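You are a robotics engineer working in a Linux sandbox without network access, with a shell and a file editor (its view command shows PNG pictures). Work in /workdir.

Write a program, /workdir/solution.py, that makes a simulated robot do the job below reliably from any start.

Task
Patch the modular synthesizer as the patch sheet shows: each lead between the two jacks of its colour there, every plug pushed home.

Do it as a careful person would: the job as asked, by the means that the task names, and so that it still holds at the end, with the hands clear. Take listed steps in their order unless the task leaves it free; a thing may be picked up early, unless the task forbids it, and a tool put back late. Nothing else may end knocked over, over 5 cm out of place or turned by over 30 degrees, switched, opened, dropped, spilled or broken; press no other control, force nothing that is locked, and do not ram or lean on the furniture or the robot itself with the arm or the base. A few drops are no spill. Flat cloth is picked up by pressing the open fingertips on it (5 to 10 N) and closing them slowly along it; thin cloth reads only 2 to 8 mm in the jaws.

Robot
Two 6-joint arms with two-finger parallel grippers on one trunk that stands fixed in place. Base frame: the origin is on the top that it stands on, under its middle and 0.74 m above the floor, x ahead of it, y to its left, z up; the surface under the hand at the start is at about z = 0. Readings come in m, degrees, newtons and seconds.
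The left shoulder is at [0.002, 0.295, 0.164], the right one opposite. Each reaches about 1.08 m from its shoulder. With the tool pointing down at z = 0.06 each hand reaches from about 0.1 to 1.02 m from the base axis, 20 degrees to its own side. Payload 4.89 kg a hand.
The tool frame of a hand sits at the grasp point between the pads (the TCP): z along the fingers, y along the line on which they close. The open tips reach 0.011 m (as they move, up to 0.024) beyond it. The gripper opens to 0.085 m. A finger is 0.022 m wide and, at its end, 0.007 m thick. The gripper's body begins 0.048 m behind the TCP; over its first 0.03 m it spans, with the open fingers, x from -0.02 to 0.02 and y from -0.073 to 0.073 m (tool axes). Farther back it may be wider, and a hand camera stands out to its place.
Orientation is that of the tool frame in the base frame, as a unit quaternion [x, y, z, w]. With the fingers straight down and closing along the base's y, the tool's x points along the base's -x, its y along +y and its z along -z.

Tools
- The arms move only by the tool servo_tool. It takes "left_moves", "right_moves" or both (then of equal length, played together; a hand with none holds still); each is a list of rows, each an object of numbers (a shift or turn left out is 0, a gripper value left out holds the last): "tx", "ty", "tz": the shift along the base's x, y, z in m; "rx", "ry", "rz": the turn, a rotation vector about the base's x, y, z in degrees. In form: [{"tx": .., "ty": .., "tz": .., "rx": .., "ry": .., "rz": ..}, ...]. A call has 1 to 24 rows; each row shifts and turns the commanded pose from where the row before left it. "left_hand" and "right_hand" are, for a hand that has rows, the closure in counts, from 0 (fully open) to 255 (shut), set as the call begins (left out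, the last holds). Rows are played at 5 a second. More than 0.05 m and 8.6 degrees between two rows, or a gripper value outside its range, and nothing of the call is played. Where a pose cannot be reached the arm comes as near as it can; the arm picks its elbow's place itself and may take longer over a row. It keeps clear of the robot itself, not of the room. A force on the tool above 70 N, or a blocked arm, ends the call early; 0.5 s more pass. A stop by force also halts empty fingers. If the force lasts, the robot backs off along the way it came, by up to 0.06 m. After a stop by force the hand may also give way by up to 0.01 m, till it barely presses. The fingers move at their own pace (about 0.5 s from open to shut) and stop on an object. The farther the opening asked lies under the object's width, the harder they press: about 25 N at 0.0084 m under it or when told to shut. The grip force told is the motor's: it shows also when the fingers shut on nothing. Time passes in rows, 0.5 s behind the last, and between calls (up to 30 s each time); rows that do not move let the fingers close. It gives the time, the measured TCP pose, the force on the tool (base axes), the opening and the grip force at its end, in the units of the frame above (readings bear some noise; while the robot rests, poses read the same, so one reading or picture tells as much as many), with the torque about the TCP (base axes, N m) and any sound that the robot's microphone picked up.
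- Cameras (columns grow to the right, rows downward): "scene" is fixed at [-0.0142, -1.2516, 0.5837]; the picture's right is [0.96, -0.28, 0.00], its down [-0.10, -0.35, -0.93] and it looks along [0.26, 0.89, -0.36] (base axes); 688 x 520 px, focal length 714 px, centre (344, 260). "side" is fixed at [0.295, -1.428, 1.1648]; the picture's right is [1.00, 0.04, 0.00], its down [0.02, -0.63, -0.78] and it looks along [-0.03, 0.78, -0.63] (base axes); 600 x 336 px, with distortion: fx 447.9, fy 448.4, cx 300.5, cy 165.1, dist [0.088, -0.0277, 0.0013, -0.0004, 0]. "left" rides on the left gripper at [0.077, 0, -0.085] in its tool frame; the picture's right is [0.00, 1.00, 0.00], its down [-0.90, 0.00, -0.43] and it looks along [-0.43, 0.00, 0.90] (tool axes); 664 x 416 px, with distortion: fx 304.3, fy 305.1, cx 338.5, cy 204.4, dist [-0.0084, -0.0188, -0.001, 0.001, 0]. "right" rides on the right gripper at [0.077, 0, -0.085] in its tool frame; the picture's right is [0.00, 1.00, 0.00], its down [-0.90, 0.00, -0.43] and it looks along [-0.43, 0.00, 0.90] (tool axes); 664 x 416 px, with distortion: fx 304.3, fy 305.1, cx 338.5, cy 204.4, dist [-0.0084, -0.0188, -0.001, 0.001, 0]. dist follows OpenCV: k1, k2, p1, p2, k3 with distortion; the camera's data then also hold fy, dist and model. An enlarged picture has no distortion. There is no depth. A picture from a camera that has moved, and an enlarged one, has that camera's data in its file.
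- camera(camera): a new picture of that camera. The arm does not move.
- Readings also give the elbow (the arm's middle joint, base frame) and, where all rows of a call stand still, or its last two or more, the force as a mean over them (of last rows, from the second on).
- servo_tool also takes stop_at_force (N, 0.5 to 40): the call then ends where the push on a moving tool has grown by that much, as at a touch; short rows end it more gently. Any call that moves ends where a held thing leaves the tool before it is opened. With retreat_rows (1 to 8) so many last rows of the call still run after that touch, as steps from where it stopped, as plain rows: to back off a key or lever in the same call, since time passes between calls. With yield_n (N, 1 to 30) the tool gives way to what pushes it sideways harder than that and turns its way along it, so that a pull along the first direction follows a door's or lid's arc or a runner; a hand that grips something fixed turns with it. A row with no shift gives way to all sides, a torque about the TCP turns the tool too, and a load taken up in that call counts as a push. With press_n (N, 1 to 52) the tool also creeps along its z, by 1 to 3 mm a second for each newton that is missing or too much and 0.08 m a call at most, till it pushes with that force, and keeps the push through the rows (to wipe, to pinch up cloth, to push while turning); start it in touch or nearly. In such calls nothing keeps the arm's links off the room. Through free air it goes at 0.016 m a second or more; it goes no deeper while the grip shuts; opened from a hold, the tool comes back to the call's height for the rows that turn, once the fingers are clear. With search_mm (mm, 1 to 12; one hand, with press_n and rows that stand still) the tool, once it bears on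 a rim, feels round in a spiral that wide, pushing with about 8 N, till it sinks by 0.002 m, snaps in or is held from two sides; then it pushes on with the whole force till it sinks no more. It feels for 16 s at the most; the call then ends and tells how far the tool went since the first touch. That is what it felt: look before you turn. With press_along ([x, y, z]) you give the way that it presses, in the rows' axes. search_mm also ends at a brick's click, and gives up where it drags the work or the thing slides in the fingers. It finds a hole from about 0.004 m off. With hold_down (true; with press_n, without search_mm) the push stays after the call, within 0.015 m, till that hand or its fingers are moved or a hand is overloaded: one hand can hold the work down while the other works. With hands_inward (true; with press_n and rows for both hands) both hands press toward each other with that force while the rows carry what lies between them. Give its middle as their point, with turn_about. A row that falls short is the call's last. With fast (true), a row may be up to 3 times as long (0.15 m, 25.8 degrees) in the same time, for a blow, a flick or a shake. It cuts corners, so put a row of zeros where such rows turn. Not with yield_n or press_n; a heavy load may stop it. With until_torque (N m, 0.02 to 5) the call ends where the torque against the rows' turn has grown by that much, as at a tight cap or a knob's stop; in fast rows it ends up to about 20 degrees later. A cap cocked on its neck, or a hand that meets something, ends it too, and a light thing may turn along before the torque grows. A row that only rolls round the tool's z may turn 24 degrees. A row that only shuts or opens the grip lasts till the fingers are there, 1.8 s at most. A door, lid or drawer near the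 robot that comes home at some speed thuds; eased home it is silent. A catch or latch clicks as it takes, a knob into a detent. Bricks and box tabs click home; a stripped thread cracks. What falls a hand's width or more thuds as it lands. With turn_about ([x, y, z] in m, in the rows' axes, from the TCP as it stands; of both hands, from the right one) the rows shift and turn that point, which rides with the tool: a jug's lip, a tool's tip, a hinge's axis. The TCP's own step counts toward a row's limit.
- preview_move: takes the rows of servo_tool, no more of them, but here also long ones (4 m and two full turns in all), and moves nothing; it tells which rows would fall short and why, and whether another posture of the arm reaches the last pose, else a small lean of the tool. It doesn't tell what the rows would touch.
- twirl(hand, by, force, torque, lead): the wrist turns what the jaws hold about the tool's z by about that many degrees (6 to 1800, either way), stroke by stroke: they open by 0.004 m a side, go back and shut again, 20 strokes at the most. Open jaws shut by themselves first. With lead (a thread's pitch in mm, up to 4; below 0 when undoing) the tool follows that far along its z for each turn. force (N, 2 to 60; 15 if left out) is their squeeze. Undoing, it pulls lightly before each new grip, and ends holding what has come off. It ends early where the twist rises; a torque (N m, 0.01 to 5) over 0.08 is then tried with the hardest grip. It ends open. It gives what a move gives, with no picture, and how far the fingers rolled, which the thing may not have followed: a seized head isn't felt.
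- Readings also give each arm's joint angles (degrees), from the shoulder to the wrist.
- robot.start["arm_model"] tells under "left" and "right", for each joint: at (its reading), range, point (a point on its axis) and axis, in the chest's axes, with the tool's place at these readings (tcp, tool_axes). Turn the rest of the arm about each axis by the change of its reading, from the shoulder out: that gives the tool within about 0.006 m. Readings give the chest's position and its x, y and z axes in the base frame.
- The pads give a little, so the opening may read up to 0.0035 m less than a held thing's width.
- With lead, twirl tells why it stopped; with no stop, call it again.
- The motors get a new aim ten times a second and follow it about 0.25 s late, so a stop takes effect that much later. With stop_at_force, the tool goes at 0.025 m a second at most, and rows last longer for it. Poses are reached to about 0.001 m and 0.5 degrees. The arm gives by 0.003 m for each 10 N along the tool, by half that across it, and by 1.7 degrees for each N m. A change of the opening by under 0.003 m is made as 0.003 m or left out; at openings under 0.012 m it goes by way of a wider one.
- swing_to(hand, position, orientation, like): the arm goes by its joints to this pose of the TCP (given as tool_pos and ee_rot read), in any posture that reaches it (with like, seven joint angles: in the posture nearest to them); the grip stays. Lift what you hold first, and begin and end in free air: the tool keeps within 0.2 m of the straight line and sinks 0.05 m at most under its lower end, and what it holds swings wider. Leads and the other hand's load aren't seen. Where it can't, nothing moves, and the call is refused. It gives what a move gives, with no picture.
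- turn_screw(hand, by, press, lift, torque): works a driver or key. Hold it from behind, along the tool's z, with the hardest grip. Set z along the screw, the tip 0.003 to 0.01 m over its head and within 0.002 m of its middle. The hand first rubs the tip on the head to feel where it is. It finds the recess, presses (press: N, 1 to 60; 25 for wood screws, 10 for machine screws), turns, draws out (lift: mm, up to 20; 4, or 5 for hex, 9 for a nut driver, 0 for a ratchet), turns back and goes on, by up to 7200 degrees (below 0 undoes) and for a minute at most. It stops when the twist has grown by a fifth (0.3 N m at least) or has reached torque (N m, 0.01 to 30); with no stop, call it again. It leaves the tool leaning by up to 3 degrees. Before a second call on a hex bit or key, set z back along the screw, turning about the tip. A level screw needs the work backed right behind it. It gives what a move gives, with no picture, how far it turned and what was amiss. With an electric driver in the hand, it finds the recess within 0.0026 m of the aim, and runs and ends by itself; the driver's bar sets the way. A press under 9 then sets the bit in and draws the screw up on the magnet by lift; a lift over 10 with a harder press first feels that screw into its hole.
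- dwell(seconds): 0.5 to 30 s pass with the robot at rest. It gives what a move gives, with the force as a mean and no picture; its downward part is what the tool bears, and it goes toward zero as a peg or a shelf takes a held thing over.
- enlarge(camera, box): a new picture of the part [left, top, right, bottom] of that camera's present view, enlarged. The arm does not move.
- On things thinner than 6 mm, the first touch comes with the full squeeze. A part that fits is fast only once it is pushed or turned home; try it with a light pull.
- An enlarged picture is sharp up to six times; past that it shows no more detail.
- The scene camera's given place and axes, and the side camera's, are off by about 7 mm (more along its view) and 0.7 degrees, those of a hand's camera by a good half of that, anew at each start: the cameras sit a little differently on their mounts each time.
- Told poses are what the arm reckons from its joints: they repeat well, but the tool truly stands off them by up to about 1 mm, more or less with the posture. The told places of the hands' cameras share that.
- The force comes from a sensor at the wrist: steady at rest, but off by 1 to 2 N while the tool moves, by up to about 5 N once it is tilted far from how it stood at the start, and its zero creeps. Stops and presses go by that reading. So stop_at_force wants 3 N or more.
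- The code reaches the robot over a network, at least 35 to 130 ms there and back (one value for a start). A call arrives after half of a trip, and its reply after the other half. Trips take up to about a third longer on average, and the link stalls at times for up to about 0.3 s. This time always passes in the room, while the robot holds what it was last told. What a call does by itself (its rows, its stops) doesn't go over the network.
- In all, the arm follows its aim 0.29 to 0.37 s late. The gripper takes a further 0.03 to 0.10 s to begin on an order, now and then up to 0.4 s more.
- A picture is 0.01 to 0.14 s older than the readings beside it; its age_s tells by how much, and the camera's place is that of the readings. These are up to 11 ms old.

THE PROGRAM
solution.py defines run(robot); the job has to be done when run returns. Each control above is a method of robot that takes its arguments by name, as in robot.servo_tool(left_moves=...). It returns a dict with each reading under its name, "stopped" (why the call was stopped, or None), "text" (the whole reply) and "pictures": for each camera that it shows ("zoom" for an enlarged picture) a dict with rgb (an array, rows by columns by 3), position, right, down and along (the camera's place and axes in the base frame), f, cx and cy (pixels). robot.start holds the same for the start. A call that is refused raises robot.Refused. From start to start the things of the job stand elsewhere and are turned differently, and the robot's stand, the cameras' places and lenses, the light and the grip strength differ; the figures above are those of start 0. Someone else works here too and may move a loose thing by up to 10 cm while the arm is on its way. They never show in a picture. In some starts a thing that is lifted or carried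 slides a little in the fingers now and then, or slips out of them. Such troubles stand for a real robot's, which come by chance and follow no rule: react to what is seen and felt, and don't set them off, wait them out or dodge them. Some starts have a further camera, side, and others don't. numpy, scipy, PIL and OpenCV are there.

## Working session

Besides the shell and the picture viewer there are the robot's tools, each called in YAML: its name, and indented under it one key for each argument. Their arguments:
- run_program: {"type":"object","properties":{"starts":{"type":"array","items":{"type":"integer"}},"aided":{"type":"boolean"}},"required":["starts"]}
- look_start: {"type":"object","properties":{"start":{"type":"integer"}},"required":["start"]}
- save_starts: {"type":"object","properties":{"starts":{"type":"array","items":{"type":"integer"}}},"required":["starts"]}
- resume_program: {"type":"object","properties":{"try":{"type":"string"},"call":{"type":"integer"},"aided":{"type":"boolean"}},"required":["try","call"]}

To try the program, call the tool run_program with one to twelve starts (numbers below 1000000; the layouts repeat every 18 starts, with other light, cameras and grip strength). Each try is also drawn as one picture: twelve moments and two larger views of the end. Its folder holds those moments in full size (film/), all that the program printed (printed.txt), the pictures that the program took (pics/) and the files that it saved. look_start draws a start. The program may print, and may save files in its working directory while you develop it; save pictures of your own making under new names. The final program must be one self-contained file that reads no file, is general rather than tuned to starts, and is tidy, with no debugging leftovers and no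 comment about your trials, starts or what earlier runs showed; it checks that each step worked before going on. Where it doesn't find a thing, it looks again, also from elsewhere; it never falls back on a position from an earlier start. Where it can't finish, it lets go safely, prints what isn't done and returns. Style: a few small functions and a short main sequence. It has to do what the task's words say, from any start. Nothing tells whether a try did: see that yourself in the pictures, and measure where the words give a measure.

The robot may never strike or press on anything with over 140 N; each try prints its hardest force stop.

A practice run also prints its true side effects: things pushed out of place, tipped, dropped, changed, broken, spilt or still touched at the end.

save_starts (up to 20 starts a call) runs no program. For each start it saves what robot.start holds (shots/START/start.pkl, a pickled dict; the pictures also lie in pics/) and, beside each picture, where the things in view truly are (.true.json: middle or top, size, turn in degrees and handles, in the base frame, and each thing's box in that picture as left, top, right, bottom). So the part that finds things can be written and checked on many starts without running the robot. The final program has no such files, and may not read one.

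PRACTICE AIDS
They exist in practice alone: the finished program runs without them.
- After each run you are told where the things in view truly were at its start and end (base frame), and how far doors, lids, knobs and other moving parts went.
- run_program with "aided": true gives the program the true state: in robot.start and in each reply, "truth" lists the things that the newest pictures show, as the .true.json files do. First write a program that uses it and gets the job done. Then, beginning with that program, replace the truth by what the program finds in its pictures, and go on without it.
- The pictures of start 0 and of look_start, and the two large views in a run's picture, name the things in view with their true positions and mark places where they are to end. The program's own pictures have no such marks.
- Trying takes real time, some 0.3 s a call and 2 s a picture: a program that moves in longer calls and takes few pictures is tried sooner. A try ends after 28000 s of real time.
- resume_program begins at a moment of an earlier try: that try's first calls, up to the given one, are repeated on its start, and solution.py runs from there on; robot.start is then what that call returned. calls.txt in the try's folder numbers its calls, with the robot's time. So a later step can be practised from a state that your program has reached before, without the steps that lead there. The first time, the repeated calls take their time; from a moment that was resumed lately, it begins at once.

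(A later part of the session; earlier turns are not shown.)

View /workdir/tmp/a.png

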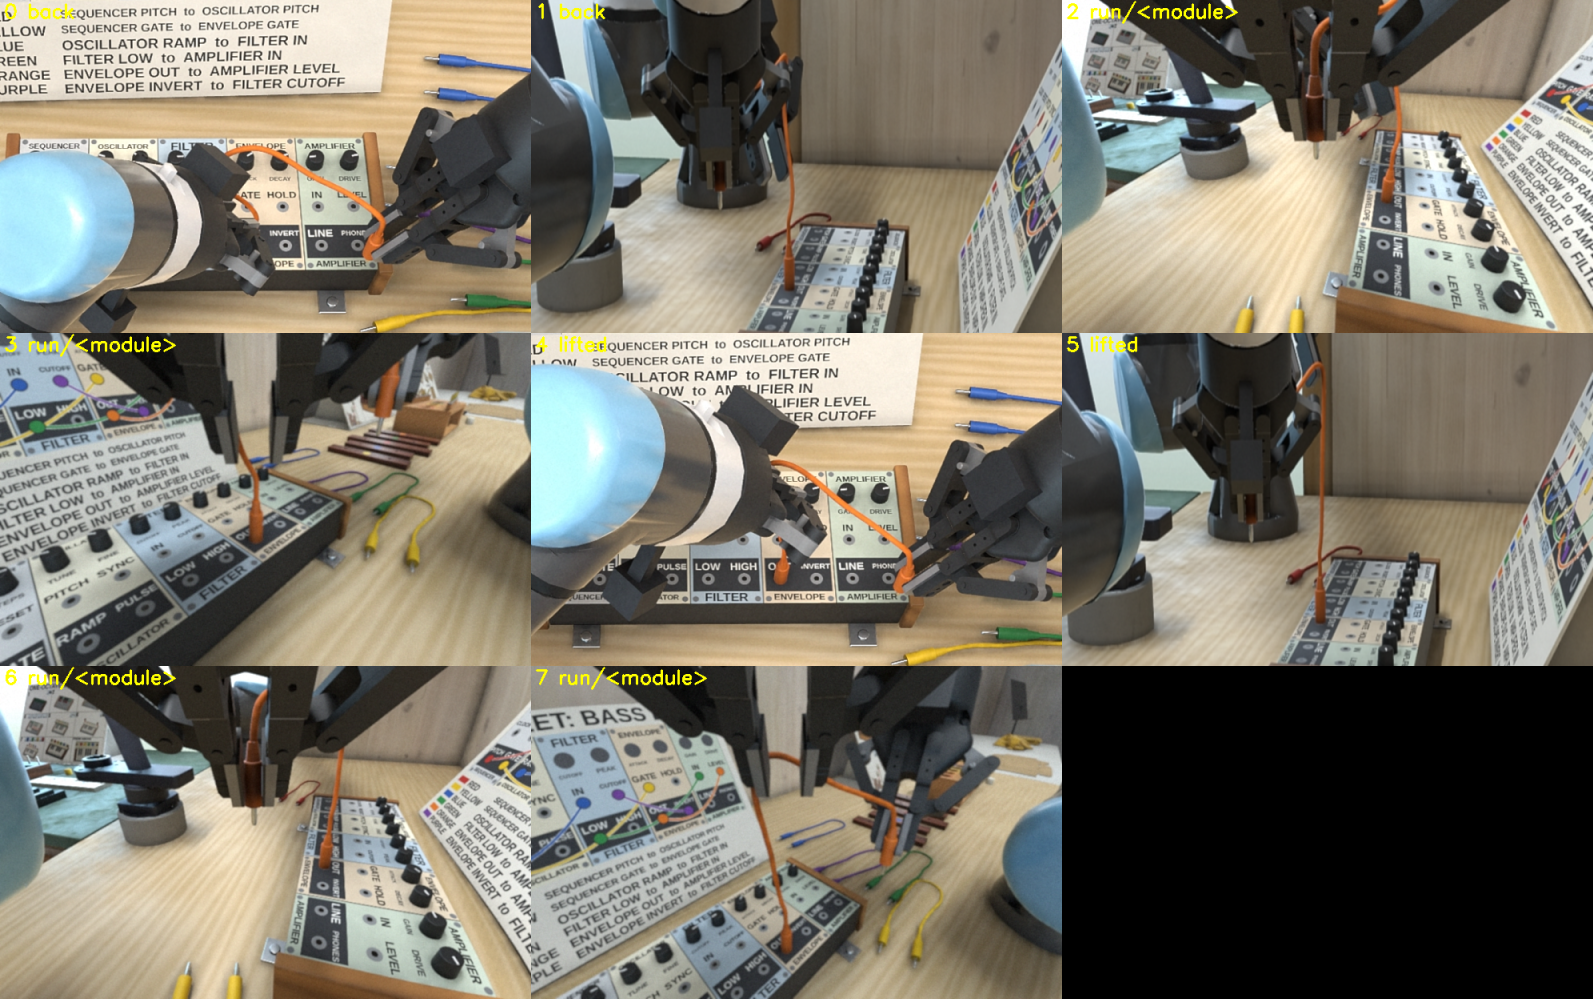

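```bash
cd /workdir; cat mk.sh; wc -l src/*.py x/*.py; cat src/10_head.py
```

```text
#!/bin/bash
# usage: mk.sh [extra files]; builds solution.py from src parts + dev + extras
cd /workdir
cat src/[0-9]*.py > tmp/lib_now.py
cat src/[0-9]*.py "$@" > solution.py
  321 src/10_head.py
  190 src/20_view.py
  148 src/30_plugs.py
  209 src/40_arm.py
   81 src/50_survey.py
  321 src/60_work.py
   97 src/dev.py
   24 x/cord.py
   33 x/e1.py
   15 x/e2.py
   24 x/e3.py
   19 x/e4.py
   11 x/e5.py
   11 x/e6.py
    8 x/e7.py
   21 x/fit.py
  113 x/lib.py
   17 x/pics.py
   22 x/show.py
   14 x/st.py
   21 x/state.py
 1720 total
"""Patch the modular synthesizer as its patch sheet shows.

The hand cameras find the panel, are calibrated on its jacks, and read the sheet.
Each lead is lifted by one plug, so that the other hangs pin down and can be taken so in
mid-air. When both hands hold a plug that way, each sets its plug in and pushes it home.
"""
import collections
import functools
import itertools

import cv2
import numpy as np
from scipy.optimize import least_squares
from scipy.spatial.transform import Rotation

X, Y, UP = np.eye(3)

# The panel, from its middle: u to the right, v to the back. Jacks 0-9 are the front row.
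PANEL_HEIGHT = 0.048
PANEL_HALF = np.array([0.162, 0.066])
COLUMNS = (np.arange(10) - 4.5) * 0.03
JACKS = np.array([(u, v) for v in (-0.0416, -0.005) for u in COLUMNS])
KNOBS = np.array([(u, 0.0375) for u in COLUMNS])
RING = 0.0052

# The sheet: its lean, the scale of its drawing and the height of the drawing's middle.
SHEET_LEAN, SHEET_SCALE, SHEET_HEIGHT = np.radians(30), 1.31, 0.1635

# A plug, along its axis from the front face of its barrel.
PIN, BARREL, SLEEVE, RADIUS = 0.014, 0.026, 0.036, 0.0055
Plug = collections.namedtuple("Plug", "face axis")

# Hues as log(red / green) and log(green / blue), with the panel's print taken for grey.
HUES = {"red": (0.92, 0.03), "yellow": (0.19, 1.07), "orange": (0.61, 0.69),
        "purple": (0.42, -0.69), "blue": (-0.37, -0.56), "green": (-0.65, 0.43)}
DULL_HUES = [(0.0, 0.0), (0.13, 0.18), (0.32, 0.38), (0.38, 0.1), (-0.15, -0.15)]

# The hand, in the tool frame.
PAD_TIP, PAD_HALF = 0.0238, 0.011
SLANT = np.array([np.sin(np.radians(35)), 0.0, np.cos(np.radians(35))])
BY_BARREL = Plug(np.array([0.0045, 0.0, 0.0337]), SLANT)
BY_SHOULDER = Plug(np.array([PAD_HALF, 0.0, PAD_TIP]) + BARREL * SLANT, SLANT)
EYE = np.array([0.077, 0.0, -0.085])
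SIGHT = np.array([-0.204, 0.0, 0.979])
JOINT_RANGE = np.array([[-150, 150], [-60, 100], [10, 160], [-60, 267], [20, 160], [-171, 171]])
PARKED = np.array([-12.0, -30.0, 95.0, 65.0, 90.0, 0.0])


class Trouble(Exception):
    """A step did not work."""


# ---------------------------------------------------------------- geometry

def unit(v):
    v = np.asarray(v, float)
    return v / np.maximum(np.linalg.norm(v, axis=-1, keepdims=True), 1e-12)


def cross(a, b):
    return np.array([a[1] * b[2] - a[2] * b[1], a[2] * b[0] - a[0] * b[2], a[0] * b[1] - a[1] * b[0]])


def length(v):
    return float(np.linalg.norm(v))


def angle(a, b):
    return float(np.degrees(np.arccos(np.clip(unit(a) @ unit(b), -1, 1))))


def level(radians):
    return np.array([np.cos(radians), np.sin(radians), 0.0])


def turn(axis, degrees):
    return Rotation.from_rotvec(unit(axis) * np.radians(degrees)).as_matrix()


def frame(z, y):
    """Axes, as columns, with the given z and with y as near to the given one as can be."""
    z = unit(z)
    y = unit(y - z * (z @ y))
    return np.column_stack([cross(y, z), y, z])


def change(start, end):
    """The shift and the turn, in degrees, from one pose to another."""
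    return np.r_[end[0] - start[0], Rotation.from_matrix(end[1] @ start[1].T).as_rotvec(degrees=True)]


def span(start, end):
    """Distance and angle from one pose to another."""
    row = change(start, end)
    return length(row[:3]), length(row[3:])


def part_way(start, end, share):
    row = change(start, end) * share
    return start[0] + row[:3], Rotation.from_rotvec(row[3:], degrees=True).as_matrix() @ start[1]


def shifted(pose, by):
    return pose[0] + by, pose[1]


def drawn_back(pose, by):
    return shifted(pose, -by * pose[1][:, 2])


def in_room(pose, plug):
    return Plug(pose[0] + pose[1] @ plug.face, pose[1] @ plug.axis)


def in_hand(pose, plug):
    return Plug((plug.face - pose[0]) @ pose[1], plug.axis @ pose[1])


def holding(held, face, heading, axis=-UP):
    """The tool pose that has a held plug's face at a place, with the hand off to that heading from it."""
    axes = frame(axis, cross(axis, level(heading))) @ frame(held.axis, Y).T
    return face - axes @ held.face, axes


def lattice(low, high, step):
    return np.stack(np.meshgrid(*(np.arange(a, b + 1e-9, step) for a, b in zip(low, high))), -1).reshape(-1, 3)


def corners(points):
    return np.array(list(itertools.product(*zip(points.min(0), points.max(0)))))


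def rod_gaps(points, rods):
    """Distances from points (rows) to the surfaces of rods (columns), each two ends and a radius."""
    start, along = rods[:, :3], rods[:, 3:6] - rods[:, :3]
    offset = points[:, None] - start
    share = np.clip((offset * along).sum(2) / np.maximum((along * along).sum(1), 1e-12), 0, 1)
    return np.linalg.norm(offset - share[..., None] * along, axis=2) - rods[:, 6]


class Plane:
    """A rectangle's middle with its right and up directions."""

    def __init__(self, middle, right, up):
        self.middle, self.right, self.up = np.asarray(middle, float), right, up

    def at(self, uv):
        uv = np.asarray(uv, float)
        return self.middle + uv[..., :1] * self.right + uv[..., 1:2] * self.up

    def grid(self, width, height, step):
        u, v = (np.arange(-round(size / step / 2), round(size / step / 2) + 1) * step
                for size in (width, height))
        return self.at(np.stack(np.meshgrid(u, v), -1))

    def moved(self, middle):
        return Plane(middle, self.right, self.up)


def panel_plane(middle, heading):
    return Plane(middle, level(heading - np.pi / 2), level(heading))


def sheet_plane(middle, heading):
    up = UP * np.cos(SHEET_LEAN) + level(heading) * np.sin(SHEET_LEAN)
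    return Plane(middle, SHEET_SCALE * level(heading - np.pi / 2), SHEET_SCALE * up)


# ---------------------------------------------------------------- the arms' shape

def forward(side, joints):
    """The tool's pose and the arm's links as rods; side is 1 for the left arm, -1 for the right."""
    pan, lift, bend, nod, tip, roll = np.radians(joints)
    ahead = level(-side * pan)
    inward = -side * cross(UP, ahead)
    shoulder = np.array([0.06, 0.42 * side, 0.164])
    elbow = shoulder + 0.425 * (ahead * np.sin(lift) + UP * np.cos(lift))
    wrist = elbow + 0.392 * (ahead * np.sin(lift + bend) + UP * np.cos(lift + bend))
    pitch = lift + bend - nod
    link = ahead * np.cos(pitch) - UP * np.sin(pitch)
    z = -(UP * np.cos(pitch) + ahead * np.sin(pitch)) * np.sin(tip) + inward * np.cos(tip)
    x = -link * np.cos(roll) + cross(z, link) * np.sin(side * roll)
    hub = wrist + 0.134 * inward + 0.1 * link
    rods = np.array([[*a, *b, r] for a, b, r in (
        (shoulder - 0.164 * UP, shoulder, 0.075),
        (shoulder, shoulder + 0.145 * inward, 0.068),
        (shoulder + 0.138 * inward, elbow + 0.138 * inward, 0.056),
        (elbow + 0.145 * inward, elbow, 0.066),
        (elbow, wrist, 0.045),
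        (wrist - 0.015 * inward, wrist + 0.134 * inward, 0.046),
        (hub - 0.125 * link, hub, 0.046),
        (hub - 0.025 * z, hub + 0.115 * z, 0.043))])
    return (hub + 0.242 * z, np.column_stack([x, cross(z, x), z])), rods


def inverse(side, pose):
    """The joints for a tool pose with the elbow up, or None."""
    place, axes = pose
    z = axes[:, 2]
    hub = place - 0.242 * z - [0.06, 0.42 * side, 0.164]
    radius = np.hypot(hub[0], hub[1])
    if radius < 0.17:
        return None
    heading = np.arctan2(hub[1], hub[0]) + side * np.arcsin(0.134 / radius)
    ahead = level(heading)
    pitch = (np.arctan2(-z @ ahead, -z[2]) + np.pi) % (2 * np.pi) - np.pi
    link = ahead * np.cos(pitch) - UP * np.sin(pitch)
    out, high = (hub - 0.1 * link) @ ahead, hub[2] - 0.1 * link[2]
    cosine = (out ** 2 + high ** 2 - 0.425 ** 2 - 0.392 ** 2) / (2 * 0.425 * 0.392)
    if abs(cosine) > 1:
        return None
    bend = np.arccos(cosine)
    lift = np.arctan2(out, high) - np.arctan2(0.392 * np.sin(bend), 0.425 + 0.392 * cosine)
    tip = np.arccos(np.clip(-side * z @ cross(UP, ahead), -1, 1))
    roll = side * np.arctan2(axes[:, 0] @ cross(z, link), -axes[:, 0] @ link)
    joints = np.degrees([-side * heading, lift, bend, lift + bend - pitch, tip, roll])
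    return joints if np.all((JOINT_RANGE[:, 0] < joints) & (joints < JOINT_RANGE[:, 1])) else None


@functools.lru_cache(maxsize=None)
def finger_points(opening):
    """Points on the two fingertips, in the tool frame."""
    across = np.linspace(-PAD_HALF, PAD_HALF, 5)
    layers = ((0.0, PAD_TIP), (0.0075, PAD_TIP), (0.0135, 0.018))
    return np.array([(x, side * (opening / 2 + y), z) for y, end in layers for x in across
                     for z in np.linspace(-0.012, end, 7) for side in (-1, 1)])


@functools.lru_cache(maxsize=None)
def hand_balls(opening):
    """Balls that hold the hand behind its fingertips, camera included, in the tool frame."""
    half = opening / 2
    balls = [(0.082, 0, -0.101, 0.023), (0.052, 0, -0.118, 0.012), (0, 0, -0.125, 0.043)]
    for side in (-1, 1):
        balls += [(0, side * (half + 0.011), -0.022, 0.017), (0, side * (half + 0.025), -0.030, 0.017),
                  (0, side * (half + 0.008), -0.045, 0.020), (0, side * (half + 0.037), -0.048, 0.018),
                  (0, side * (half + 0.048), -0.067, 0.018), (0, side * 0.02, -0.080, 0.029)]
        balls += [(-0.046, side * 0.008, z, 0.013) for z in (-0.095, -0.115)]
    return np.array(balls)


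def link_balls(rods):
    share = np.linspace(0, 1, 7)[:, None, None]
    centres = rods[:, :3] * (1 - share) + rods[:, 3:6] * share
    return np.column_stack([centres.reshape(-1, 3), np.tile(rods[:, 6], 7)])


# ---------------------------------------------------------------- the room

def solid(*faces):
    """A convex body from its faces, each an outward normal and a point."""
    return np.array([[*unit(normal), unit(normal) @ np.asarray(point, float)] for normal, point in faces])


def block(plane, low, high, top):
    """The upright block over a rectangle of a level plane."""
    return solid((-plane.right, plane.at(low)), (-plane.up, plane.at(low)),
                 (plane.right, plane.at(high)), (plane.up, plane.at(high)), (UP, top * UP))


def solid_gap(points, radii, solids):
    return min(((points @ body[:, :3].T - body[:, 3]).max(1) - radii).min() for body in solids)


class Room:
    """What the arms have to keep clear of, and what has been plugged in so far."""

    MAST = np.array([[0, 0, 0, 0, 0, 0.07, 0.05], [-0.08, 0, 0.09, 0.03, 0, 0.09, 0.035],
                     [0, 0, 0.1, -0.2, 0, 0.8, 0.025]])

    def __init__(self):
        self.panel = self.sheet = None
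        self.plugged, self.desk_views = {}, []
        self.build()

    def jack(self, number):
        return self.panel.at(JACKS[number])

    def build(self):
        """hard stops everything, clutter all but the fingertips; cords may lie within soft."""
        self.hard = [solid((UP, -0.001 * UP)), solid((X, -0.36 * X))]
        self.clutter = [solid((UP, 0.008 * UP))]
        self.soft = [solid((UP, 0.03 * UP))]
        self.rods = self.MAST
        panel = self.panel
        if panel is None:
            self.soft += [solid((UP, 0.27 * UP)), solid((-Y, 0.57 * Y))]
            return
        top = panel.middle[2]
        self.hard += [block(panel, -PANEL_HALF + (0, 0.002), PANEL_HALF - (0, 0.002), top - 0.001),
                      solid((-panel.up, panel.at((0, 0.34)))), solid((panel.right, panel.at((-0.68, 0)))),
                      block(panel, (0.6, -0.1), (2, 1), 0.3)]
        self.hard += [block(panel, (u - 0.007, -0.068), (u + 0.007, 0.068), top + 0.005)
                      for u in (-0.156, 0.156)]
        self.clutter.append(block(panel, (0.4, -0.12), (2, 1), 0.024))
        self.soft.append(block(panel, -PANEL_HALF - (0, 0.04), PANEL_HALF, top + 0.06))
        self.hard.append(self.sheet_stand())
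        knobs = [[*p, *(p + 0.011 * UP), 0.012] for p in panel.at(KNOBS)]
        self.rods = np.vstack([self.MAST, knobs])

    def sheet_stand(self):
        sheet = self.sheet
        if sheet is None:
            return block(self.panel, (-0.45, 0.09), (0.45, 1), 0.28)
        front = unit(cross(sheet.right, sheet.up))
        return solid((front, sheet.middle + 0.008 * front), (UP, 0.275 * UP),
                     (sheet.right, sheet.at((0.166, 0))), (-sheet.right, sheet.at((-0.166, 0))))

    def hides(self, eye, places):
        """Which of the places lie behind the sheet from there."""
        sheet = self.sheet
        front = cross(sheet.right, sheet.up)
        share = (sheet.middle - eye) @ front / ((places - eye) @ front)
        uv = (eye + share[:, None] * (places - eye) - sheet.middle) @ np.transpose([sheet.right, sheet.up])
        return np.all(np.abs(uv / SHEET_SCALE ** 2 + (0, 0.028)) < (0.163, 0.116), axis=1) & (share > 0)

    def plug_rods(self, but=None):
        places = [self.jack(number) for number in self.plugged if number != but]
        return np.array([[*p, *(p + high * UP), radius] for p in places
                         for high, radius in ((BARREL - 0.002, 0.007), (SLEEVE, 0.0045))]).reshape(-1, 7)
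```

```bash
cd /workdir; cat src/20_view.py src/30_plugs.py
```

```text
# ---------------------------------------------------------------- pictures

class View:
    """A picture with its camera; mount is the camera's shift and turn from where it is told to be."""

    def __init__(self, picture, mount, white):
        self.picture, self.rgb, self.white = picture, picture["rgb"], white
        left, _, right = np.linalg.svd([picture["right"], picture["down"], picture["along"]])
        self.told = left @ right
        self.focal = np.array([picture["f"], picture.get("fy", picture["f"])])
        self.centre = np.array([picture["cx"], picture["cy"]]) - 0.5
        self.lens = np.asarray(picture.get("dist", np.zeros(5)), float)
        self.set_mount(mount)

    def set_mount(self, mount):
        self.eye = self.picture["position"] + mount[:3] @ self.told
        self.axes = Rotation.from_rotvec(mount[3:]).as_matrix() @ self.told

    def depth(self, points):
        return (points - self.eye) @ self.axes[2]

    def scale(self, points):
        """Pixels to the metre at these points."""
        return self.focal[0] / np.maximum(self.depth(points), 1e-3)

    def project(self, points):
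        local = (points - self.eye) @ self.axes.T
        x, y = (np.clip(local[..., k] / np.maximum(local[..., 2], 1e-3), -2, 2) for k in (0, 1))
        k1, k2, p1, p2, k3 = self.lens
        square = np.minimum(x * x + y * y, 2)
        gain = 1 + square * (k1 + square * (k2 + square * k3))
        bent = [x * gain + 2 * p1 * x * y + p2 * (square + 2 * x * x),
                y * gain + p1 * (square + 2 * y * y) + 2 * p2 * x * y]
        return np.stack(bent, -1) * self.focal + self.centre

    def shows(self, points):
        pixels = self.project(points)
        return np.all((pixels > 1) & (pixels < np.array(self.rgb.shape[1::-1]) - 2), axis=-1)

    def on_level(self, point, height):
        """The place at that height which is seen in line with a point."""
        return self.eye + (point - self.eye) * (height - self.eye[2]) / (point[2] - self.eye[2])

    def sample(self, points, image):
        return pick(image, self.project(points))

    def grey(self):
        return self.rgb.astype(np.float32).mean(2)

    def hue(self):
        logs = np.log(cv2.GaussianBlur(self.rgb.astype(np.float32), (0, 0), 0.7) + 6)
        return logs[..., :2] - logs[..., 1:] - np.float32(self.white)

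    def mask(self, colour, near):
        """From 0 to 1, how surely each pixel has this colour; glints on things near that point are filled."""
        def off(hue):
            return np.hypot(self.hue[..., 0] - hue[0], self.hue[..., 1] - hue[1])

        rivals = [hue for name, hue in HUES.items() if name != colour] + DULL_HUES
        sure = np.clip(0.5 + (np.min([off(hue) for hue in rivals], 0) - off(HUES[colour])) / 0.2, 0, 1)
        size = 2 * int(0.0013 * self.scale(near)) + 1
        return cv2.morphologyEx(sure, cv2.MORPH_CLOSE, cv2.getStructuringElement(cv2.MORPH_ELLIPSE, (size, size)))


def pick(image, pixels):
    """An image's values at the given pixels, zero outside it."""
    flat = pixels.reshape(-1, 2).astype(np.float32)
    padded = np.vstack([flat, np.zeros((-len(flat) % 256, 2), np.float32)]).reshape(-1, 256, 2)
    values = cv2.remap(image, padded, None, cv2.INTER_LINEAR)
    return values.reshape(-1, *image.shape[2:])[:len(flat)].reshape(pixels.shape[:-1] + image.shape[2:])


@functools.lru_cache(maxsize=None)
def panel_pattern(step):
    """The panel's print in shades of grey: dark strips, knobs and jacks."""
    uv = Plane(np.zeros(3), X, Y).grid(0.3, 0.124, step / 2)[..., :2]
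    pattern = np.full(uv.shape[:2], 0.7, np.float32)
    pattern[(np.abs((uv[..., 0] + 0.03) % 0.06 - 0.03) < 0.0278) & (np.abs(uv[..., 1] + 0.0376) < 0.0154)] = 0.28
    for centres, radius, shade in ((KNOBS, 0.008, 0.22), (JACKS, RING, 0.48)):
        for centre in centres:
            pattern[np.linalg.norm(uv - centre, axis=2) < radius] = shade
    return cv2.GaussianBlur(pattern, (0, 0), 1.2)[::2, ::2].copy()


def match_panel(view, planes, width, height, step):
    """How well the panel's print is seen at best in any of the planes, and that plane set on it."""
    pattern = panel_pattern(step)
    smooth = cv2.GaussianBlur(view.grey, (0, 0), 0.4 * step * view.scale(planes[0].middle)) - view.grey.mean()
    grain = np.random.default_rng(0).standard_normal((500, 500), np.float32)
    best = (-1.0, None)
    for plane in planes:
        grid = plane.grid(width, height, step)
        flat = view.sample(grid, smooth) + grain[:grid.shape[0], :grid.shape[1]]
        _, score, _, (column, row) = cv2.minMaxLoc(cv2.matchTemplate(flat, pattern, cv2.TM_CCOEFF_NORMED))
        if score > best[0]:
            best = score, plane.moved(grid[row + pattern.shape[0] // 2, column + pattern.shape[1] // 2])
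    return best


def heading_of(plane):
    return np.arctan2(plane.right[1], plane.right[0]) + np.pi / 2


def find_panel(view):
    planes = [panel_plane((0.33, 0, PANEL_HEIGHT), heading) for heading in np.radians(np.arange(-40, 41, 2))]
    score, rough = match_panel(view, planes, 0.9, 0.6, 0.002)
    planes = [panel_plane(rough.middle, heading_of(rough) + more) for more in np.radians(np.arange(-2, 2, 0.5))]
    return match_panel(view, planes, 0.32, 0.14, 0.001) if score > 0.4 else (score, None)


def find_sheet(view, panel):
    score, sheet = 0, sheet_plane(panel.at((0, 0.23)) + (SHEET_HEIGHT - PANEL_HEIGHT) * UP, heading_of(panel))
    for reach, degrees, width, step in ((0.1, 20, 0.7, 0.003), (0.02, 4, 0.36, 0.002), (0.004, 1, 0.33, 0.001)):
        middle, heading = sheet.middle * (1, 1, 0) + SHEET_HEIGHT * UP, heading_of(sheet)
        planes = [sheet_plane(middle + level(heading) * reach * a, heading + np.radians(degrees) * b)
                  for a, b in itertools.product(np.linspace(-1, 1, 11), np.linspace(-1, 1, 9))]
        score, sheet = match_panel(view, planes, width, width - 0.18, step)
    return score, sheet


def find_rings(view, panel, reach=0.0045):
    """The numbers of the jacks whose rings are seen near their places, and the rings' pixels."""
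    step = 0.0002
    offsets = Plane(np.zeros(3), X, Y).grid(0.0128, 0.0128, step)[..., :2]
    rim = np.exp(-0.5 * ((np.linalg.norm(offsets, axis=2) - RING) / 0.0004) ** 2).astype(np.float32)
    outward = (unit(offsets) * rim[..., None]).astype(np.float32)
    numbers, pixels = [], []
    for number, place in enumerate(panel.at(JACKS)):
        grid = panel.moved(place).grid(0.0128 + 2 * reach, 0.0128 + 2 * reach, step)
        if not view.shows(grid[::len(grid) - 1, ::len(grid) - 1]).all():
            continue
        flat = cv2.GaussianBlur(view.sample(grid, view.grey), (0, 0), 1.5)
        slope = np.stack(np.gradient(flat)[::-1], -1) * (1 if number >= 10 else -1)
        size = np.linalg.norm(slope, axis=2, keepdims=True)
        slope = (slope / np.sqrt(size + 1e-3)).astype(np.float32)
        fit = cv2.matchTemplate(slope, outward, cv2.TM_CCORR)
        total = cv2.matchTemplate(np.sqrt(size).astype(np.float32), rim, cv2.TM_CCORR)
        _, peak, _, (column, row) = cv2.minMaxLoc(fit)
        if peak > 0.8 * total[row, column] and 0 < min(row, column) and max(row, column) < len(fit) - 1:
            shift = [(a - c) / (2 * (a - 2 * b + c)) for a, b, c in
                     (fit[row, column - 1:column + 2], fit[row - 1:row + 2, column])]
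            uv = (np.array([column, row]) + shift - len(fit) // 2) * step
            numbers.append(number)
            pixels.append(view.project(panel.moved(place).at(uv)))
    return numbers, np.array(pixels)


def adjust(panel, sightings):
    """The panel's pose and both cameras' mounts that explain the sightings (side, view, rings) best."""
    def unpack(x):
        return panel_plane(x[:3], x[3]), {1: x[4:10], -1: x[10:16]}, x[16:].reshape(-1, 3)

    def misfit(x):
        plane, mounts, wobble = unpack(x)
        parts = [wobble.ravel() / 0.0004, [(x[2] - PANEL_HEIGHT) / 0.001]]
        parts += [mount / np.repeat([0.004, 0.008], 3) for mount in mounts.values()]
        for (side, view, (numbers, pixels)), shift in zip(sightings, wobble):
            view.set_mount(mounts[side])
            places = plane.at(JACKS[numbers]) + shift
            parts.append(((view.project(places) - pixels) / view.scale(places)[:, None]).ravel() / 0.0002)
        return np.concatenate(parts)

    start = np.r_[panel.middle, heading_of(panel), np.zeros(12 + 3 * len(sightings))]
    return unpack(least_squares(misfit, start, loss="soft_l1", f_scale=2.0, x_scale=0.001).x)[:2]



def print_hue(view, panel):
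    """The mean hue of the panel's light print."""
    grid = panel.moved(panel.at((0, 0.008))).grid(0.29, 0.04, 0.002)
    grid = grid[view.shows(grid)]
    grey = view.sample(grid, view.grey)
    return view.sample(grid, view.hue)[grey > 0.8 * np.median(grey)].mean(0) + view.white


def read_sheet(view, sheet):
    """For each colour on the sheet its two jacks, or None if the picture leaves a doubt."""
    shares = []
    for colour in HUES:
        mask = view.mask(colour, sheet.middle)
        shares.append([cv2.blur(view.sample(sheet.moved(place).grid(0.014, 0.014, 0.0005), mask), (13, 13))
                       [6:-6, 6:-6].max() for place in sheet.at(JACKS)])
    shares = np.array(shares)
    marked = (shares > 0.7) & (shares == shares.max(0))
    patch = {colour: list(np.flatnonzero(row)) for colour, row in zip(HUES, marked) if row.any()}
    clear = view.shows(sheet.at(JACKS)).all() and patch and all(len(jacks) == 2 for jacks in patch.values())
    return patch if clear else None


# ---------------------------------------------------------------- plugs in pictures

# Where a plug has its colour (weight above 0) and where not: mm behind its face, mm aside, weight.
PROBES = np.array([(s, t, 1 / 21) for s in (2, 7, 13, 19, 24) for t in (-3.8, 0, 3.8)]
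                  + [(s, 0, 2 / 21) for s in (29, 34, 39)]
                  + [(s, t, -1 / 20) for s in (2, 7, 13, 19, 24) for t in (-7.5, 7.5)]
                  + [(s, t, -1 / 20) for s in (32, 37) for t in (-5.5, 5.5)]
                  + [(s, t, -2 / 20) for s, t in ((-3.5, -3.5), (-3.5, 3.5), (-8, 0))]) * (0.001, 0.001, 1)


def pointing(elevations, step):
    """Directions all round at each of the elevations, about that many degrees apart."""
    return np.array([level(heading) * np.cos(rise) + UP * np.sin(rise) for rise in np.radians(elevations)
                     for heading in np.linspace(0, 2 * np.pi, int(360 * np.cos(rise) / step) + 2)[1:]])


def likeness(views, masks, faces, axes):
    """How much each of these plugs looks like what the masks show, 1 at best."""
    total = 0
    for view, mask in zip(views, masks):
        aside = unit(np.cross(axes, faces - view.eye))
        points = faces[:, None] - PROBES[:, :1] * axes[:, None] + PROBES[:, 1:2] * aside[:, None]
        total = total + view.sample(points, mask) @ PROBES[:, 2]
    return total / len(views)


def contour(view, plug):
    """Points on the barrel's outline as the view has it, and the way outward at each."""
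    face, axis = plug
    sight = face - BARREL / 2 * axis - view.eye
    aside = unit(cross(axis, sight))
    bulge = -np.sign(axis @ sight) * cross(aside, axis)
    points = [(face - s * axis + RADIUS * way, way)
              for s in np.linspace(0.002, BARREL - 0.002, 10) for way in (aside, -aside)]
    points += [(face + RADIUS * (np.sin(a) * aside + np.cos(a) * bulge), axis) for a in np.linspace(-1.1, 1.1, 12)]
    return np.array(points).transpose(1, 0, 2)


def edges(view, mask, plug, reach):
    """For each point of the contour the nearby edge's pixel, the way across it, and whether there is one."""
    points, outward = contour(view, plug)
    pixels, scale = view.project(points), view.scale(plug.face)
    across = unit(view.project(points + 0.001 * outward) - pixels)
    offsets = np.arange(-round(2 * reach * scale) - 4, round(2 * reach * scale) + 5) / 2
    lines = pixels[:, None] + offsets[:, None] * across[:, None]
    shades = pick(cv2.GaussianBlur(view.rgb.astype(np.float32), (0, 0), 0.8), lines)
    wide = max(2.0, 0.0005 * scale) * across[:, None]
    fall = pick(mask, lines - wide) - pick(mask, lines + wide)
    slope = np.linalg.norm(np.gradient(shades, axis=1), axis=2)
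    best = np.clip((slope * (fall > 0.4)).argmax(1), 1, len(offsets) - 2)
    rows = np.arange(len(points))
    close = np.abs(offsets - offsets[best][:, None]) < wide.std() * 2.2
    weights = np.maximum(slope - 0.6 * slope[rows, best][:, None], 0) * close + 1e-9
    found = pixels + across * ((weights @ offsets) / weights.sum(1))[:, None]
    return found, across, fall[rows, best] > 0.4


def refine(views, masks, plug, doubt):
    """The plug set on the edges in the pictures; doubt is how far off its place may be."""
    axes = frame(plug.axis, X if abs(plug.axis[0]) < 0.7 else Y)

    def varied(x):
        return Plug(plug.face + x[:3], unit(plug.axis + axes[:, :2] @ x[3:] * 20))

    def misfit(x):
        parts = [x[:3] / doubt, x[3:] / 0.01]
        for view, (found, across, seen) in zip(views, sightings):
            off = ((view.project(contour(view, varied(x))[0]) - found) * across).sum(1)
            parts.append(off[seen] / (0.3 + 0.00005 * len(views) ** 2 * view.scale(plug.face) / 2))
        return np.concatenate(parts)

    x = np.zeros(5)
    for reach in (0.0025, 0.0012, 0.0006):
        sightings = [edges(view, mask, varied(x), reach) for view, mask in zip(views, masks)]
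        x = least_squares(misfit, x, loss="soft_l1", x_scale=0.001, max_nfev=15).x
    return varied(x)


def find_plugs(views, colour, places, directions, doubt=0.003, least=0.62):
    """The plugs of a colour that lie at any of the places, the likeliest first."""
    masks = [view.mask(colour, places.mean(0)) for view in views]
    thickness = np.min([view.sample(places, cv2.distanceTransform(np.uint8(mask > 0.5), cv2.DIST_L2, 5))
                        / view.scale(places) for view, mask in zip(views, masks)], 0)
    axes = np.repeat(directions, 11, 0)
    ahead = axes * np.tile(np.linspace(0.003, BARREL - 0.003, 11), len(directions))[:, None]
    found = []
    for _ in range(10):
        if thickness.max() < 0.0033:
            break
        seed = places[thickness.argmax()]
        best = likeness(views, masks, seed + ahead, axes).argmax()
        plug = refine(views, masks, Plug(seed + ahead[best], axes[best]), doubt)
        score = likeness(views, masks, plug.face[None], plug.axis[None])[0]
        thickness[np.linalg.norm(places - seed, axis=1) < 0.009] = 0
        if score > least:
            found.append((score, plug))
            thickness[rod_gaps(places, np.r_[plug.face, plug.face - SLEEVE * plug.axis, 0.01][None])[:, 0] < 0] = 0
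    return [plug for _, plug in sorted(found, key=lambda entry: -entry[0])]


def slide_of(view, colour, plug):
    """How far a plug is seen ahead of where it should be along its axis, or None."""
    aside = unit(cross(plug.axis, view.eye - plug.face))
    rim = [plug.face + RADIUS * (np.sin(a) * aside + np.cos(a) * cross(aside, plug.axis))
           for a in np.linspace(-0.9, 0.9, 11)]
    slides = np.arange(-0.012, 0.012, 0.0001)
    shown = view.sample(rim + slides[:, None, None] * plug.axis, view.mask(colour, plug.face)).mean(1)
    fall = np.convolve(shown, np.repeat([-1, 0, 1], [20, 1, 20]) / 20, "valid")
    return slides[20 + fall.argmax()] if fall.max() > 0.3 else None


def pin_tip(view, plug):
    """Where the tip of a plug's pin is seen, near where it should be."""
    aside = unit(cross(plug.axis, view.eye - plug.face))
    near = cross(aside, plug.axis)
    tip = plug.face + PIN * plug.axis
    shape = [(tip + 0.0009 * (np.sin(a) * aside + np.cos(a) * near), plug.axis) for a in np.linspace(-1, 1, 6)]
    for way in (aside, -aside):
        shape += [(tip - s * plug.axis + 0.00175 * way, way) for s in np.linspace(0.002, 0.009, 12)]
        shape += [(tip - s * plug.axis + (0.0009 + 0.6 * s) * way, unit(way + 0.6 * plug.axis))
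                  for s in (0.0001, 0.0005, 0.0009)]
    points, outward = np.array(shape).transpose(1, 0, 2)
    steps = lattice((-0.0025, -0.0018, 0), (0.0025, 0.0012, 0), 0.00005)
    shifts = steps[:, :1] * aside + steps[:, 1:2] * plug.axis
    smooth = cv2.GaussianBlur(view.rgb.astype(np.float32), (0, 0), 1.0)
    inside, outside = (view.sample(points + shifts[:, None] + by * outward, smooth) for by in (-0.00012, 0.00012))
    score = np.sqrt(np.linalg.norm(inside - outside, axis=2)).mean(1)
    return tip + shifts[(score - 0.1 * (steps[:, 1] / 0.001) ** 2).argmax()]


def find_hole(view, place):
    """Where the dark hole of the jack at a place is seen, or None."""
    toward = unit((view.eye - place) * (1, 1, 0))
    grid = Plane(place, cross(toward, UP), toward).grid(0.015, 0.025, 0.0001)
    radius = np.linalg.norm(Plane(np.zeros(3), X, Y).grid(0.007, 0.007, 0.0001), axis=2)
    shades = np.interp(radius, [0.0019, 0.0023, 0.0026, 0.0029], [0, 1.3, 1.3, 1]).astype(np.float32)
    fit = cv2.matchTemplate(view.sample(grid, view.grey), shades, cv2.TM_CCOEFF_NORMED)
    _, score, _, (column, row) = cv2.minMaxLoc(fit)
    return grid[row + 35, column + 35] if score > 0.6 else None


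def clutter(view, plug):
    """The share of the desk beside a plug, where the fingers go, that is covered by leads."""
    spots = [plug.face - s * plug.axis + t * unit(cross(UP, plug.axis))
             for s in np.arange(0.002, 0.03, 0.002) for t in np.r_[-0.02:-0.007:0.002, 0.008:0.021:0.002]]
    return sum(view.sample(np.array(spots), view.mask(colour, plug.face)).mean() for colour in HUES)
```

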